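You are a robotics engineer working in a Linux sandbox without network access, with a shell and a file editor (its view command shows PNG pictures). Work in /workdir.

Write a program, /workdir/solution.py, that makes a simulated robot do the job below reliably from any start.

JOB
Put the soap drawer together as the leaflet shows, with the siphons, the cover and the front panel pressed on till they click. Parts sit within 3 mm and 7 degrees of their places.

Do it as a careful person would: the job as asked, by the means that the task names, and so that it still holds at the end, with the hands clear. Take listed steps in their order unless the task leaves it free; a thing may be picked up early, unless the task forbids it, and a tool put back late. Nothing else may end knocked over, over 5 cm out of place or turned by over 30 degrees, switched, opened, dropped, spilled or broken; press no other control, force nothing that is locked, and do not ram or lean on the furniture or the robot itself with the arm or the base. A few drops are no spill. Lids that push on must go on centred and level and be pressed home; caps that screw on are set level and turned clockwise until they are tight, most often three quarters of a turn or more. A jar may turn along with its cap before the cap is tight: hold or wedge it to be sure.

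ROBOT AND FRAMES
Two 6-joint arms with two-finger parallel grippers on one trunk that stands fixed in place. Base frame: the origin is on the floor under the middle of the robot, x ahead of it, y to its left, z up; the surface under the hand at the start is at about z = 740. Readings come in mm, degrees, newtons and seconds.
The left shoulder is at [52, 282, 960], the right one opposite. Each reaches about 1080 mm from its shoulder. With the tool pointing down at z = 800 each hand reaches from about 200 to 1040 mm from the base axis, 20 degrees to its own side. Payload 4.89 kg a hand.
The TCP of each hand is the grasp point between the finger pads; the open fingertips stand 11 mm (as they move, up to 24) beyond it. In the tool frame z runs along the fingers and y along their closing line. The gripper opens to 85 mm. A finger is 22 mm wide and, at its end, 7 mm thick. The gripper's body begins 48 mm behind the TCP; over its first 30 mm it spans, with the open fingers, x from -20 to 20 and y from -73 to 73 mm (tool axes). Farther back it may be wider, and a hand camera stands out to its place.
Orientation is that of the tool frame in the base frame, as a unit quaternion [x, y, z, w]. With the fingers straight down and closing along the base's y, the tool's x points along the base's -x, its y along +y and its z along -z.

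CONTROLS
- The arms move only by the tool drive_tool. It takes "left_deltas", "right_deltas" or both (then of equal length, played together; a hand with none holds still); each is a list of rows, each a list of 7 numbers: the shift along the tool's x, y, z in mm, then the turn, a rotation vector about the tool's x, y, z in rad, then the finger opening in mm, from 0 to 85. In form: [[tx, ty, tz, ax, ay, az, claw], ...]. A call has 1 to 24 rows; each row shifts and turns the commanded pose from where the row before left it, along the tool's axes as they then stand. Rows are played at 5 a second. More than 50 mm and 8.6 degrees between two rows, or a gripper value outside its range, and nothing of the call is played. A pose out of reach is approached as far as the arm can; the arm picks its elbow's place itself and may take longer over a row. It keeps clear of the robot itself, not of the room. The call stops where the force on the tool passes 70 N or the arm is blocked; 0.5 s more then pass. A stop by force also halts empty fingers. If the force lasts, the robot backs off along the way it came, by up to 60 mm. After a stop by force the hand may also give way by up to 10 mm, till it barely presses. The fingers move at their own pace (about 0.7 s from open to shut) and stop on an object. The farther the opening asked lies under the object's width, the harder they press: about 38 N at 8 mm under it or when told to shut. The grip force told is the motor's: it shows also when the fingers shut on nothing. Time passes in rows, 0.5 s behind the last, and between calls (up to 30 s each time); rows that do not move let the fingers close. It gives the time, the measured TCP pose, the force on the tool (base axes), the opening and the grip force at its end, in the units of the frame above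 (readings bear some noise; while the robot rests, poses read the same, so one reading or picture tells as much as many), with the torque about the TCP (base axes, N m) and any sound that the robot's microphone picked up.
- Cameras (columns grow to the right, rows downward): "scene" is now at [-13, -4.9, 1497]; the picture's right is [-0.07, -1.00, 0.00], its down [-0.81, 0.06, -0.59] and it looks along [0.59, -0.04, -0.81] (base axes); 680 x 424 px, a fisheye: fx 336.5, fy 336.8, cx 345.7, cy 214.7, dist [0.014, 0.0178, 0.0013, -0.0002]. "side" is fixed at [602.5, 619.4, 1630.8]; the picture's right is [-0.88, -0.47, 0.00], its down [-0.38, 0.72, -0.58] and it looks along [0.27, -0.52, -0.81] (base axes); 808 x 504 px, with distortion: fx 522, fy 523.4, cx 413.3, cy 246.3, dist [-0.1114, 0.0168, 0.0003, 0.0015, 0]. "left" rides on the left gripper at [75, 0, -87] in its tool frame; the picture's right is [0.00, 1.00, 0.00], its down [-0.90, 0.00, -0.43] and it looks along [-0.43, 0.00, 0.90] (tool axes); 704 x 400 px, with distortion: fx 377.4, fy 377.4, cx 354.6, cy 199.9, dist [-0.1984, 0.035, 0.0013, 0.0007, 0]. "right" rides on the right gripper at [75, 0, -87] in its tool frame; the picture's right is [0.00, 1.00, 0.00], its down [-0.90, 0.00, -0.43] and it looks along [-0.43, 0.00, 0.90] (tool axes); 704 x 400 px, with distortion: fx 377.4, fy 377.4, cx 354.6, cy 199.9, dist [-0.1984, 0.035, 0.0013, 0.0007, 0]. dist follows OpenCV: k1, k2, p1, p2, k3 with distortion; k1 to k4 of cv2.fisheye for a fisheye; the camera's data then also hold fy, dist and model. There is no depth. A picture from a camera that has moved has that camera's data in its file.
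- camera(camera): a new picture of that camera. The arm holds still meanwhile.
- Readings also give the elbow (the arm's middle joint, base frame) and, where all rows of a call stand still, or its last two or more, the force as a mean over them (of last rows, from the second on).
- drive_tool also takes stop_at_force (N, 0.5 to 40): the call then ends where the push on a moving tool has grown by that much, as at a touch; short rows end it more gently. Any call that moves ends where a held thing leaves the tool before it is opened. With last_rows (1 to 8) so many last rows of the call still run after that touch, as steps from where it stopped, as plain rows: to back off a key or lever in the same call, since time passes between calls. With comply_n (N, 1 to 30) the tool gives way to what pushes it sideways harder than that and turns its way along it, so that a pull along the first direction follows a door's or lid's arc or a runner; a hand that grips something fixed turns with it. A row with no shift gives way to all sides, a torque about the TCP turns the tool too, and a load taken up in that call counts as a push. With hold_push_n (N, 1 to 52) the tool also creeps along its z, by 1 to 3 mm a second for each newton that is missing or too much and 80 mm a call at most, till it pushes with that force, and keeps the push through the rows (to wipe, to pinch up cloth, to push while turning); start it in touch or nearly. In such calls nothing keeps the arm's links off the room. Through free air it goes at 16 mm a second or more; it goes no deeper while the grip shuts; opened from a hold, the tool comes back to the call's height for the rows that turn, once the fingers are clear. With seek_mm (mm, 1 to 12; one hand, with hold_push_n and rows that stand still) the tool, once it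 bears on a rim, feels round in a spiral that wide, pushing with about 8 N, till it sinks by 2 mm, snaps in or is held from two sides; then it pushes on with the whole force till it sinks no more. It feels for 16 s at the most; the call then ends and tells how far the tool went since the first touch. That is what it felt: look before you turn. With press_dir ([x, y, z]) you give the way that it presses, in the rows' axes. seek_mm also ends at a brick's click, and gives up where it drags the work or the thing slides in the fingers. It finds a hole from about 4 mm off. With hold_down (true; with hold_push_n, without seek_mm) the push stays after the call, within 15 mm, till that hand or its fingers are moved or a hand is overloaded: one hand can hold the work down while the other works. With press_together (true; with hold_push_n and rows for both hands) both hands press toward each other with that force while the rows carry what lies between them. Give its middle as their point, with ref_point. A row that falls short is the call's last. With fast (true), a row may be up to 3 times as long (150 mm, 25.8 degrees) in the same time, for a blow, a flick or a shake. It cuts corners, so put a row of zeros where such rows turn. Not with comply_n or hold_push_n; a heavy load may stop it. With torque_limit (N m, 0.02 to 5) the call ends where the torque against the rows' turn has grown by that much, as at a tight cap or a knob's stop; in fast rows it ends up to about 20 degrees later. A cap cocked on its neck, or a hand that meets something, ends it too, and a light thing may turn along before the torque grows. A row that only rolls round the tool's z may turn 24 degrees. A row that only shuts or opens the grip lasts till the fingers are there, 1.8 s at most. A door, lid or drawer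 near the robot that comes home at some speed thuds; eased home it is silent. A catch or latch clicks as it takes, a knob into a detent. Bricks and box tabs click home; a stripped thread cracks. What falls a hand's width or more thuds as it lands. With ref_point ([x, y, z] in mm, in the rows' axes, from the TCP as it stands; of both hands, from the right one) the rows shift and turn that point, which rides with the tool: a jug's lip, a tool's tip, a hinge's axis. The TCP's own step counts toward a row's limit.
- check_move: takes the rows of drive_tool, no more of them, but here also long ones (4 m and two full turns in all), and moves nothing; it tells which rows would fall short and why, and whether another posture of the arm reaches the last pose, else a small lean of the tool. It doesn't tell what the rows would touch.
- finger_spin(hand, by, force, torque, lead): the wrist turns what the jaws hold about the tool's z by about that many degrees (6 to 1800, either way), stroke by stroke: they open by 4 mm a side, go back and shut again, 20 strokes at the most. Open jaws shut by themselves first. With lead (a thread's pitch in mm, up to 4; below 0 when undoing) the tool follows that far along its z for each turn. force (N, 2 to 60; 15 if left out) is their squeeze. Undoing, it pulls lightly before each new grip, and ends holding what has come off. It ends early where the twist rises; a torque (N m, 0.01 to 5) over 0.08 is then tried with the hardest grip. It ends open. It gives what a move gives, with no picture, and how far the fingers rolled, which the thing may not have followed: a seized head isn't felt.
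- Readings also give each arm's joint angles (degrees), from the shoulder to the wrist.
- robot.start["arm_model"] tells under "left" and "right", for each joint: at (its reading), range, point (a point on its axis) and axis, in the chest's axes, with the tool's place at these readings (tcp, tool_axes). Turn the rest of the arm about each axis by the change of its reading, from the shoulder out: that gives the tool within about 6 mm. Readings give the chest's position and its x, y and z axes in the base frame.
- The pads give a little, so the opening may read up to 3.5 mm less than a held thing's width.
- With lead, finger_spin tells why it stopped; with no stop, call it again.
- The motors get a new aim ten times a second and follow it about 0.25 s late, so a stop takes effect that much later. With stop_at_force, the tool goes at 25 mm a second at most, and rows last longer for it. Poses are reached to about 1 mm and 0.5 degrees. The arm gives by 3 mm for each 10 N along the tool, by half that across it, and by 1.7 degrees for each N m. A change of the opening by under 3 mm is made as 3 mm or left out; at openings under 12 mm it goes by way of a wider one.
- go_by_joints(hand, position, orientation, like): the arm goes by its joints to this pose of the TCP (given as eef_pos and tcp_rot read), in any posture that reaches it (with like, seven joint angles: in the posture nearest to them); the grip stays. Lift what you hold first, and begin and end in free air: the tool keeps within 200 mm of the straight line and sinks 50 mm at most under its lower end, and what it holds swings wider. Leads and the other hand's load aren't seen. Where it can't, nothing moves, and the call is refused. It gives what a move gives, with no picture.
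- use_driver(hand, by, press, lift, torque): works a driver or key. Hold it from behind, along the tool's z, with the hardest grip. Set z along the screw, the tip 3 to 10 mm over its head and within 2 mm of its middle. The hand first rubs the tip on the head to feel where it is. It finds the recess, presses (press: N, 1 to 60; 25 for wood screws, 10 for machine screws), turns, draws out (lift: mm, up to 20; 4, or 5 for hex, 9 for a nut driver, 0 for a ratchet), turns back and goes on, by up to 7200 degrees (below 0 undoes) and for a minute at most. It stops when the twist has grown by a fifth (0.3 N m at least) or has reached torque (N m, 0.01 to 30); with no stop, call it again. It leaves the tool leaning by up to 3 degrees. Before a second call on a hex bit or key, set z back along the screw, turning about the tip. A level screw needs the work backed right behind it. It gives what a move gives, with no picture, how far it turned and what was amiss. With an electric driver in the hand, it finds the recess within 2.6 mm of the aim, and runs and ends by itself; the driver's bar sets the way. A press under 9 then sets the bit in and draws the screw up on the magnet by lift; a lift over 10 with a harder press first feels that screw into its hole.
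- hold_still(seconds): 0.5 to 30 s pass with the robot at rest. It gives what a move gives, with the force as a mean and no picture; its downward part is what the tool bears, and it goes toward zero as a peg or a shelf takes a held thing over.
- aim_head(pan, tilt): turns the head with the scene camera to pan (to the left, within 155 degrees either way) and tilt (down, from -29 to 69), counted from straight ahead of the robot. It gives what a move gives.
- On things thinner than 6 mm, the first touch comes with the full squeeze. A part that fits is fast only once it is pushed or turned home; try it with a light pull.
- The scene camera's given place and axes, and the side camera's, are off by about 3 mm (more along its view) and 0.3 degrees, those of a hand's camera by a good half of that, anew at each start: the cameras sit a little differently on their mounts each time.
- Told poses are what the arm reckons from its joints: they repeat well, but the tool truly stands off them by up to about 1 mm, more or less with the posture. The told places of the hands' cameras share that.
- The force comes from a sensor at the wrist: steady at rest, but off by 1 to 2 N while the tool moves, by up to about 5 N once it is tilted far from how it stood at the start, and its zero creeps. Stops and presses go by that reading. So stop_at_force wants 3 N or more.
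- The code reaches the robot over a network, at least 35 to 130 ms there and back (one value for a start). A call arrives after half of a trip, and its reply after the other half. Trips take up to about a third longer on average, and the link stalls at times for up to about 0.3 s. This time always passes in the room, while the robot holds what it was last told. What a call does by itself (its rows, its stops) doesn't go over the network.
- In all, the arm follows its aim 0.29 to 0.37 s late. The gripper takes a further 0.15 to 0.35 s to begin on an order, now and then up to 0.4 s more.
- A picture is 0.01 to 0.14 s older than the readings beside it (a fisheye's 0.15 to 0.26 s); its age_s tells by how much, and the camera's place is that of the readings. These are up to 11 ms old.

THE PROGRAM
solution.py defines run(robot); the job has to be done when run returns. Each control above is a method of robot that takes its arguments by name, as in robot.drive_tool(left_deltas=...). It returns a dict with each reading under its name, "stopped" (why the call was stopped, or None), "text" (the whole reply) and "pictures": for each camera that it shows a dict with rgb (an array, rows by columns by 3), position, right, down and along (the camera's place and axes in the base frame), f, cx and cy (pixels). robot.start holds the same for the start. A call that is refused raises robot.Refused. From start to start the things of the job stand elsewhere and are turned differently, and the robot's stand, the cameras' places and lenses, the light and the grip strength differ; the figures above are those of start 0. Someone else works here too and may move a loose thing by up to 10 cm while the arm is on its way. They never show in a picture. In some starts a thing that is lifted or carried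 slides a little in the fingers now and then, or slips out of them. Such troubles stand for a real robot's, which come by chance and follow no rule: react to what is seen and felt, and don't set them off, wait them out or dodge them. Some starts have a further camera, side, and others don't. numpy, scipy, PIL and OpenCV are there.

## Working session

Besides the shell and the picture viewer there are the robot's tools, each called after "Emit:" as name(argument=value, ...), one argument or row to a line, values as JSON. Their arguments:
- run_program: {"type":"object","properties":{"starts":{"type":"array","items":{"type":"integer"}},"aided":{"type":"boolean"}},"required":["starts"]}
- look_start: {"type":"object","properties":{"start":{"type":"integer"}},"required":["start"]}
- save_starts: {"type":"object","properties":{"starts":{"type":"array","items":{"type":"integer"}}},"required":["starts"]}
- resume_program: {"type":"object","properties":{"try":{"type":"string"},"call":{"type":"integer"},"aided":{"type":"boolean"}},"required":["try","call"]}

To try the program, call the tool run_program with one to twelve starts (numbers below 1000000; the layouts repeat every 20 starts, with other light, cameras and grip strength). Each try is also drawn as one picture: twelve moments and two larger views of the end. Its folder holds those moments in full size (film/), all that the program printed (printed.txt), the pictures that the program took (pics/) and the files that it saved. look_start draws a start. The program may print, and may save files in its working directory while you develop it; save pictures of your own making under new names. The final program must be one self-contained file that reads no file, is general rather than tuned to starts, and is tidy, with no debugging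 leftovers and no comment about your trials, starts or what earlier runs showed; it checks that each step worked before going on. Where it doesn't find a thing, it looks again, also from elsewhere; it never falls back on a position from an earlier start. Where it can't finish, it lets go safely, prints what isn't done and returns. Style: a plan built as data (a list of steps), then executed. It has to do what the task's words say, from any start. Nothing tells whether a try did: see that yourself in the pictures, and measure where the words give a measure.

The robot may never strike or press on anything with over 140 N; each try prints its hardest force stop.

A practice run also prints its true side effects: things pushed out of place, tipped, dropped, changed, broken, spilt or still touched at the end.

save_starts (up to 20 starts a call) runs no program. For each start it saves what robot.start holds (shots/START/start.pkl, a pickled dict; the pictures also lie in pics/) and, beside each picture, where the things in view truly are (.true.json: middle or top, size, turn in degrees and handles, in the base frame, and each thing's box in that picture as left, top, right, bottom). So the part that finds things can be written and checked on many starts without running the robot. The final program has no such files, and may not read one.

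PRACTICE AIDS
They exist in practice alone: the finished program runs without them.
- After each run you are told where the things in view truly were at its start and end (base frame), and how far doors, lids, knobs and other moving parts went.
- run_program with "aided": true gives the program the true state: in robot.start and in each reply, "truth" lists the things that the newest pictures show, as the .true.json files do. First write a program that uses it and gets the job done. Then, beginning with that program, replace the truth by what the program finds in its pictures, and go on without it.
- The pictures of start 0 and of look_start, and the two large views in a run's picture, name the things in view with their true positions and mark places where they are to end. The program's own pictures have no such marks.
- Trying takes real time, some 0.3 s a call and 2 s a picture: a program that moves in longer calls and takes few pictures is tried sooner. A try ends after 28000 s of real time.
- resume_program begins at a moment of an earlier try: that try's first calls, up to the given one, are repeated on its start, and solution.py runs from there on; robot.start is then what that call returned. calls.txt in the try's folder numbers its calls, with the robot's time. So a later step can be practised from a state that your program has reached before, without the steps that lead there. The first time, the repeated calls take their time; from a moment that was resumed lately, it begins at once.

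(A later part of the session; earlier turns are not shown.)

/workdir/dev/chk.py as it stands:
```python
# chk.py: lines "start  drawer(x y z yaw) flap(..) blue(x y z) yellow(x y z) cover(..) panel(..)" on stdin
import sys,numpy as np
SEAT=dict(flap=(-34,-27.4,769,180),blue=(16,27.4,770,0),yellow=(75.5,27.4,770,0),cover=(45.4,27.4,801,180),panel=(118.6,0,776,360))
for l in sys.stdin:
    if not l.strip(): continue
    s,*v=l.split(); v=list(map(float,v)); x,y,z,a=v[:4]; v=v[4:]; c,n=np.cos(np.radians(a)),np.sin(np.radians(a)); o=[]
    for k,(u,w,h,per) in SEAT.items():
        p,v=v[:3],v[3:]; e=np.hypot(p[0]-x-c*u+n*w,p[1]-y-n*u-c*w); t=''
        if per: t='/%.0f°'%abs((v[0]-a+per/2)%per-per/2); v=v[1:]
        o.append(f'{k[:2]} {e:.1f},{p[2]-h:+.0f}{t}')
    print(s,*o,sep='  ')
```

Emit:
run_program(
  starts=[4310,5871,6932,7053,8194,9235,10376,11417,12558,13699,14703,15848],
)

```text
start 4310: the program ran to its end; ended at 375 s after 192 calls; force stops 0; side effects: none; picture: runs/030_start4310/film.png
truly, at the start (base frame, mm): soap drawer middle [836.0, 58.0, 767.0], turned -146.0 degrees; liquid flap middle [931.0, 295.0, 771.0], turned -85.0 degrees; softener siphon middle [845.0, 239.0, 755.0], turned 72.0 degrees; bleach siphon middle [760.0, 332.0, 754.0], turned 112.0 degrees; siphon cover middle [870.0, -133.0, 751.0], turned 79.0 degrees; drawer front panel middle [755.0, -202.0, 752.0], turned 16.0 degrees; slotted block middle [931.0, 295.0, 749.0], turned -85.0 degrees
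truly, at the end (base frame, mm): soap drawer middle [837.0, 58.0, 767.0], turned -146.0 degrees; liquid flap middle [850.0, 99.0, 769.0], turned -145.0 degrees; softener siphon middle [839.0, 26.0, 770.0], turned 125.0 degrees; bleach siphon middle [791.0, -7.0, 770.0], turned 139.0 degrees; siphon cover middle [815.0, 10.0, 801.0], turned 35.0 degrees; drawer front panel middle [740.0, -9.0, 776.0], turned -146.0 degrees
The soap drawer is put together.

start 5871: the program ran to its end; ended at 480 s after 224 calls; force stops 0; side effects: none; picture: runs/030_start5871/film.png
truly, at the start (base frame, mm): soap drawer middle [808.0, -60.0, 767.0], turned -107.0 degrees; liquid flap middle [830.0, 175.0, 771.0], turned -96.0 degrees; softener siphon middle [651.0, 44.0, 755.0], turned -54.0 degrees; bleach siphon middle [732.0, 276.0, 763.0], turned -88.0 degrees; siphon cover middle [977.0, -350.0, 751.0], turned -81.0 degrees; drawer front panel middle [752.0, -367.0, 776.0], turned 168.0 degrees; slotted block middle [830.0, 175.0, 749.0], turned -96.0 degrees
truly, at the end (base frame, mm): soap drawer middle [810.0, -60.0, 767.0], turned -107.0 degrees; liquid flap middle [794.0, -20.0, 769.0], turned -107.0 degrees; softener siphon middle [831.0, -84.0, 770.0], turned 39.0 degrees; bleach siphon middle [814.0, -140.0, 770.0], turned 172.0 degrees; siphon cover middle [823.0, -112.0, 801.0], turned -107.0 degrees; drawer front panel middle [775.0, -173.0, 776.0], turned -107.0 degrees
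press the yellow siphon onto its post: the yellow siphon has slipped out of the fingers
press the front panel down its rail: the front panel has slipped out of the fingers
The soap drawer is put together.

start 6932: the program ran to its end; ended at 327 s after 166 calls; force stops 0; side effects: none; picture: runs/030_start6932/film.png
truly, at the start (base frame, mm): soap drawer middle [644.0, 10.0, 767.0], turned -27.0 degrees; liquid flap middle [756.0, 197.0, 771.0], turned -88.0 degrees; softener siphon middle [662.0, 174.0, 755.0], turned -64.0 degrees; bleach siphon middle [643.0, 389.0, 754.0], turned 10.0 degrees; siphon cover middle [676.0, -287.0, 751.0], turned -94.0 degrees; drawer front panel middle [604.0, -198.0, 776.0], turned 174.0 degrees; slotted block middle [756.0, 197.0, 749.0], turned -88.0 degrees
truly, at the end (base frame, mm): soap drawer middle [646.0, 10.0, 767.0], turned -28.0 degrees; liquid flap middle [604.0, 2.0, 769.0], turned 152.0 degrees; softener siphon middle [673.0, 26.0, 770.0], turned -94.0 degrees; bleach siphon middle [725.0, -1.0, 770.0], turned -26.0 degrees; siphon cover middle [699.0, 13.0, 801.0], turned -28.0 degrees; drawer front panel middle [751.0, -45.0, 776.0], turned -28.0 degrees
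The soap drawer is put together.

start 7053: the program ran to its end; ended at 322 s after 167 calls; force stops 0; side effects: none; picture: runs/030_start7053/film.png
truly, at the start (base frame, mm): soap drawer middle [755.0, 92.0, 767.0], turned -161.0 degrees; liquid flap middle [876.0, 283.0, 771.0], turned -107.0 degrees; softener siphon middle [762.0, 239.0, 755.0], turned -42.0 degrees; bleach siphon middle [604.0, 331.0, 754.0], turned -133.0 degrees; siphon cover middle [764.0, -316.0, 751.0], turned 137.0 degrees; drawer front panel middle [605.0, -138.0, 776.0], turned 168.0 degrees; slotted block middle [876.0, 283.0, 749.0], turned -107.0 degrees
truly, at the end (base frame, mm): soap drawer middle [756.0, 90.0, 767.0], turned -161.0 degrees; liquid flap middle [780.0, 127.0, 769.0], turned -161.0 degrees; softener siphon middle [750.0, 59.0, 770.0], turned 121.0 degrees; bleach siphon middle [694.0, 40.0, 770.0], turned 142.0 degrees; siphon cover middle [722.0, 50.0, 801.0], turned -161.0 degrees; drawer front panel middle [644.0, 52.0, 776.0], turned -161.0 degrees
The soap drawer is put together.

start 8194: the program ran to its end; ended at 491 s after 229 calls; force stops 0; side effects: none; picture: runs/030_start8194/film.png
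truly, at the start (base frame, mm): soap drawer middle [742.0, 25.0, 767.0], turned 13.0 degrees; liquid flap middle [798.0, 185.0, 771.0], turned -118.0 degrees; softener siphon middle [625.0, 179.0, 755.0], turned 159.0 degrees; bleach siphon middle [849.0, 335.0, 754.0], turned -154.0 degrees; siphon cover middle [761.0, -207.0, 751.0], turned -102.0 degrees; drawer front panel middle [637.0, -188.0, 752.0], turned 16.0 degrees; slotted block middle [798.0, 185.0, 749.0], turned -118.0 degrees
truly, at the end (base frame, mm): soap drawer middle [743.0, 30.0, 767.0], turned 14.0 degrees; liquid flap middle [716.0, -4.0, 769.0], turned -166.0 degrees; softener siphon middle [753.0, 60.0, 770.0], turned -137.0 degrees; bleach siphon middle [810.0, 74.0, 770.0], turned 45.0 degrees; siphon cover middle [781.0, 67.0, 801.0], turned 13.0 degrees; drawer front panel middle [858.0, 58.0, 776.0], turned 13.0 degrees
press the front panel down its rail: the fingers met something on their way to the front panel
The soap drawer is put together.

start 9235: the program ran to its end; ended at 765 s after 336 calls; force stops 0; side effects: none; picture: runs/030_start9235/film.png
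truly, at the start (base frame, mm): soap drawer middle [761.0, -134.0, 767.0], turned 15.0 degrees; liquid flap middle [895.0, 64.0, 771.0], turned -58.0 degrees; softener siphon middle [653.0, 109.0, 755.0], turned 177.0 degrees; bleach siphon middle [621.0, 265.0, 763.0], turned -63.0 degrees; siphon cover middle [985.0, -332.0, 751.0], turned -32.0 degrees; drawer front panel middle [705.0, -311.0, 776.0], turned 176.0 degrees; slotted block middle [895.0, 64.0, 749.0], turned -58.0 degrees
truly, at the end (base frame, mm): soap drawer middle [759.0, -136.0, 767.0], turned 15.0 degrees; liquid flap middle [733.0, -171.0, 769.0], turned -166.0 degrees; softener siphon middle [768.0, -106.0, 770.0], turned 92.0 degrees; bleach siphon middle [825.0, -91.0, 770.0], turned 137.0 degrees; siphon cover middle [796.0, -98.0, 801.0], turned 15.0 degrees; drawer front panel middle [874.0, -106.0, 776.0], turned 15.0 degrees
press the yellow siphon onto its post: the yellow siphon has slipped out of the fingers
press the yellow siphon onto its post: the yellow siphon has been moved
press the yellow siphon onto its post: the yellow siphon has slipped out of the fingers
press the front panel down its rail: the front panel has slipped out of the fingers
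The soap drawer is put together.

start 10376: the program ran to its end; ended at 446 s after 216 calls; force stops 0; side effects: none; picture: runs/030_start10376/film.png
truly, at the start (base frame, mm): soap drawer middle [709.0, -15.0, 767.0], turned 114.0 degrees; liquid flap middle [866.0, 144.0, 771.0], turned -96.0 degrees; softener siphon middle [640.0, 166.0, 763.0], turned -97.0 degrees; bleach siphon middle [824.0, 260.0, 763.0], turned -82.0 degrees; siphon cover middle [873.0, -280.0, 751.0], turned 10.0 degrees; drawer front panel middle [603.0, -231.0, 752.0], turned -56.0 degrees
truly, at the end (base frame, mm): soap drawer middle [706.0, -14.0, 767.0], turned 114.0 degrees; liquid flap middle [744.0, -35.0, 769.0], turned -66.0 degrees; softener siphon middle [675.0, -11.0, 770.0], turned -99.0 degrees; bleach siphon middle [651.0, 43.0, 770.0], turned -105.0 degrees; siphon cover middle [663.0, 16.0, 801.0], turned 114.0 degrees; drawer front panel middle [659.0, 94.0, 776.0], turned 114.0 degrees
press the front panel down its rail: the front panel has shifted in the fingers
The soap drawer is put together.

start 11417: the program ran to its end; ended at 479 s after 233 calls; force stops 0; side effects: none; picture: runs/030_start11417/film.png
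truly, at the start (base frame, mm): soap drawer middle [853.0, 94.0, 767.0], turned -93.0 degrees; liquid flap middle [903.0, 311.0, 771.0], turned -109.0 degrees; softener siphon middle [764.0, 300.0, 755.0], turned -154.0 degrees; bleach siphon middle [698.0, 447.0, 754.0], turned 37.0 degrees; siphon cover middle [835.0, -163.0, 751.0], turned -108.0 degrees; drawer front panel middle [697.0, -78.0, 752.0], turned -30.0 degrees; slotted block middle [903.0, 311.0, 749.0], turned -109.0 degrees
truly, at the end (base frame, mm): soap drawer middle [854.0, 97.0, 767.0], turned -93.0 degrees; liquid flap middle [829.0, 132.0, 769.0], turned -93.0 degrees; softener siphon middle [880.0, 79.0, 770.0], turned 19.0 degrees; bleach siphon middle [877.0, 20.0, 770.0], turned -135.0 degrees; siphon cover middle [879.0, 50.0, 801.0], turned -93.0 degrees; drawer front panel middle [848.0, -21.0, 776.0], turned -93.0 degrees
press the yellow siphon onto its post: the yellow siphon has slipped out of the fingers
The soap drawer is put together.

start 12558: the program ran to its end; ended at 450 s after 224 calls; force stops 0; side effects: none; picture: runs/030_start12558/film.png
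truly, at the start (base frame, mm): soap drawer middle [717.0, 24.0, 767.0], turned -100.0 degrees; liquid flap middle [889.0, 255.0, 771.0], turned -113.0 degrees; softener siphon middle [764.0, 213.0, 763.0], turned -74.0 degrees; bleach siphon middle [639.0, 202.0, 763.0], turned -82.0 degrees; siphon cover middle [813.0, -277.0, 751.0], turned -72.0 degrees; drawer front panel middle [678.0, -251.0, 752.0], turned -16.0 degrees; slotted block middle [889.0, 255.0, 749.0], turned -113.0 degrees; soap drawer leaflet middle [1012.0, -49.0, 873.0], turned -87.0 degrees
truly, at the end (base frame, mm): soap drawer middle [720.0, 24.0, 767.0], turned -100.0 degrees; liquid flap middle [698.0, 62.0, 769.0], turned -100.0 degrees; softener siphon middle [744.0, 4.0, 770.0], turned -19.0 degrees; bleach siphon middle [734.0, -54.0, 770.0], turned -128.0 degrees; siphon cover middle [739.0, -25.0, 801.0], turned -100.0 degrees; drawer front panel middle [700.0, -93.0, 776.0], turned -100.0 degrees
press the front panel down its rail: the front panel has slipped out of the fingers
The soap drawer is put together.

start 13699: the program ran to its end; ended at 499 s after 240 calls; force stops 0; side effects: none; picture: runs/030_start13699/film.png
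truly, at the start (base frame, mm): soap drawer middle [789.0, 152.0, 767.0], turned 96.0 degrees; liquid flap middle [807.0, 337.0, 771.0], turned -91.0 degrees; softener siphon middle [658.0, 273.0, 763.0], turned -112.0 degrees; bleach siphon middle [599.0, 449.0, 754.0], turned -46.0 degrees; siphon cover middle [768.0, -107.0, 751.0], turned 8.0 degrees; drawer front panel middle [578.0, 41.0, 752.0], turned 155.0 degrees; slotted block middle [807.0, 337.0, 749.0], turned -91.0 degrees
truly, at the end (base frame, mm): soap drawer middle [786.0, 154.0, 767.0], turned 96.0 degrees; liquid flap middle [818.0, 123.0, 769.0], turned -84.0 degrees; softener siphon middle [758.0, 167.0, 770.0], turned -157.0 degrees; bleach siphon middle [752.0, 225.0, 770.0], turned 17.0 degrees; siphon cover middle [754.0, 196.0, 801.0], turned 96.0 degrees; drawer front panel middle [774.0, 271.0, 776.0], turned 96.0 degrees
slide the flap down between its ribs: the flap has slipped out of the fingers
press the front panel down its rail: the front panel has slipped out of the fingers
The soap drawer is put together.

start 14703: the program ran to its end; ended at 331 s after 162 calls; force stops 0; side effects: none; picture: runs/030_start14703/film.png
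truly, at the start (base frame, mm): soap drawer middle [643.0, -23.0, 767.0], turned -90.0 degrees; liquid flap middle [798.0, 196.0, 771.0], turned -60.0 degrees; softener siphon middle [769.0, 43.0, 755.0], turned 16.0 degrees; bleach siphon middle [788.0, 99.0, 754.0], turned -9.0 degrees; siphon cover middle [800.0, -237.0, 751.0], turned -42.0 degrees; drawer front panel middle [578.0, -289.0, 776.0], turned -164.0 degrees; slotted block middle [798.0, 196.0, 749.0], turned -60.0 degrees
truly, at the end (base frame, mm): soap drawer middle [643.0, -23.0, 767.0], turned -89.0 degrees; liquid flap middle [615.0, 10.0, 769.0], turned -89.0 degrees; softener siphon middle [671.0, -39.0, 770.0], turned 89.0 degrees; bleach siphon middle [672.0, -98.0, 770.0], turned 121.0 degrees; siphon cover middle [672.0, -68.0, 801.0], turned -89.0 degrees; drawer front panel middle [646.0, -142.0, 776.0], turned -89.0 degrees
The soap drawer is put together.

start 15848: the program ran to its end; ended at 501 s after 260 calls; force stops 0; side effects: none; picture: runs/030_start15848/film.png
truly, at the start (base frame, mm): soap drawer middle [795.0, -64.0, 767.0], turned 8.0 degrees; liquid flap middle [756.0, 81.0, 771.0], turned -124.0 degrees; softener siphon middle [801.0, 182.0, 763.0], turned -83.0 degrees; bleach siphon middle [839.0, 242.0, 754.0], turned -37.0 degrees; siphon cover middle [854.0, -310.0, 751.0], turned -111.0 degrees; drawer front panel middle [700.0, -282.0, 752.0], turned 42.0 degrees; slotted block middle [756.0, 81.0, 749.0], turned -124.0 degrees
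truly, at the end (base frame, mm): soap drawer middle [758.0, -80.0, 767.0], turned 9.0 degrees; liquid flap middle [728.0, -113.0, 769.0], turned -171.0 degrees; softener siphon middle [769.0, -51.0, 770.0], turned -24.0 degrees; bleach siphon middle [828.0, -42.0, 770.0], turned 128.0 degrees; siphon cover middle [798.0, -46.0, 801.0], turned 9.0 degrees; drawer front panel middle [875.0, -62.0, 776.0], turned 9.0 degrees
have the drawer within reach: the drawer is not where it was
press the front panel down its rail: the front panel has moved
The soap drawer is put together.
```

```bash
cd /workdir/dev && python3 chk.py <<'EOF'
4310 837 58 767 -146 850 99 769 -145 839 26 770 791 -7 770 815 10 801 35 740 -9 776 -146
5871 810 -60 767 -107 794 -20 769 -107 831 -84 770 814 -140 770 823 -112 801 -107 775 -173 776 -107
6932 646 10 767 -28 604 2 769 152 673 26 770 725 -1 770 699 13 801 -28 751 -45 776 -28
7053 756 90 767 -161 780 127 769 -161 750 59 770 694 40 770 722 50 801 -161 644 52 776 -161
8194 743 30 767 14 716 -4 769 -166 753 60 770 810 74 770 781 67 801 13 858 58 776 13
9235 759 -136 767 15 733 -171 769 -166 768 -106 770 825 -91 770 796 -98 801 15 874 -106 776 15
10376 706 -14 767 114 744 -35 769 -66 675 -11 770 651 43 770 663 16 801 114 659 94 776 114
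11417 854 97 767 -93 829 132 769 -93 880 79 770 877 20 770 879 50 801 -93 848 -21 776 -93
12558 720 24 767 -100 698 62 769 -100 744 4 770 734 -54 770 739 -25 801 -100 700 -93 776 -100
13699 786 154 767 96 818 123 769 -84 758 167 770 752 225 770 754 196 801 96 774 271 776 96
14703 643 -23 767 -89 615 10 769 -89 671 -39 770 672 -98 770 672 -68 801 -89 646 -142 776 -89
15848 758 -80 767 9 728 -113 769 -171 769 -51 770 828 -42 770 798 -46 801 9 875 -62 776 9
EOF
cd ../runs; echo "tries: $(ls -d 028_* 029_* 030_* | wc -l)"; echo "with slip-outs: $(grep -lE 'slipped out|left the tool' 02[89]_*/printed.txt 030_*/printed.txt | wc -l)"; echo "slip-outs: $(cat 02[89]_*/printed.txt 030_*/printed.txt | grep -cE 'slipped out|left the tool')"; cat 02[89]_*/printed.txt 030_*/printed.txt | grep -vE 'slipped out|left the tool' | sed 's/^[^:]*: //' | sort | uniq -c; cmp ../solution.py 030_start15848/solution.py && echo same
```

```text
4310  fl 0.7,+0/1°  bl 0.3,+0  ye 1.3,+0  co 0.3,+0/1°  pa 1.5,+0/0°
5871  fl 0.6,+0/0°  bl 0.9,+0  ye 0.2,+0  co 0.6,+0/0°  pa 0.5,+0/0°
6932  fl 0.9,+0/0°  bl 0.7,+0  ye 0.6,+0  co 0.1,+0/0°  pa 0.7,+0/0°
7053  fl 0.8,+0/0°  bl 0.2,+0  ye 0.7,+0  co 0.7,+0/0°  pa 0.6,+0/0°
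8194  fl 1.0,+0/0°  bl 1.2,+0  ye 0.9,+0  co 0.8,+0/1°  pa 0.7,+0/1°
9235  fl 0.4,+0/1°  bl 0.9,+0  ye 1.0,+0  co 0.3,+0/0°  pa 0.8,+0/0°
10376  fl 1.4,+0/0°  bl 0.7,+0  ye 1.1,+0  co 0.6,+0/0°  pa 1.3,+0/0°
11417  fl 0.7,+0/0°  bl 0.8,+0  ye 0.4,+0  co 0.2,+0/0°  pa 0.5,+0/0°
12558  fl 1.0,+0/0°  bl 0.6,+0  ye 1.1,+0  co 0.5,+0/0°  pa 0.6,+0/0°
13699  fl 1.2,+0/0°  bl 0.9,+0  ye 1.7,+0  co 0.3,+0/0°  pa 1.0,+0/0°
14703  fl 0.5,+0/0°  bl 0.6,+0  ye 0.3,+0  co 0.8,+0/0°  pa 1.0,+0/0°
15848  fl 0.9,+0/0°  bl 0.8,+0  ye 0.9,+0  co 0.6,+0/0°  pa 0.6,+0/0°
tries: 32
with slip-outs: 10
slip-outs: 18
     32 The soap drawer is put together.
      1 the blue siphon has been moved
      2 the cover has been moved
      2 the drawer is not where it was
      1 the fingers met something on their way to the front panel
      1 the front panel has moved
      1 the front panel has shifted in the fingers
      1 the front panel is not where it was
      1 the yellow siphon has been moved
      1 the yellow siphon is not where it was
same
```

View /workdir/runs/030_start15848/film.png

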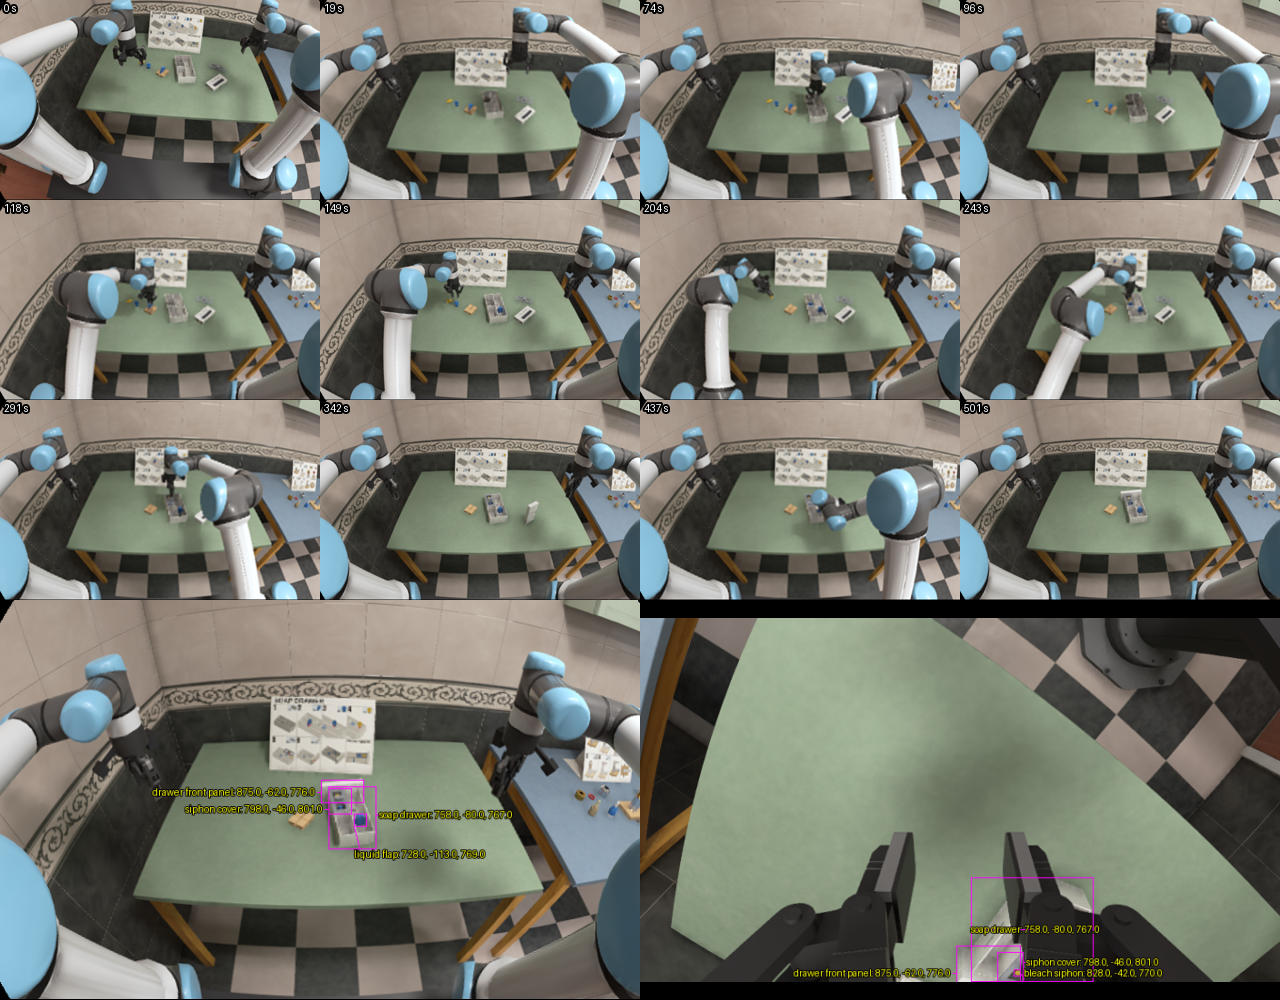

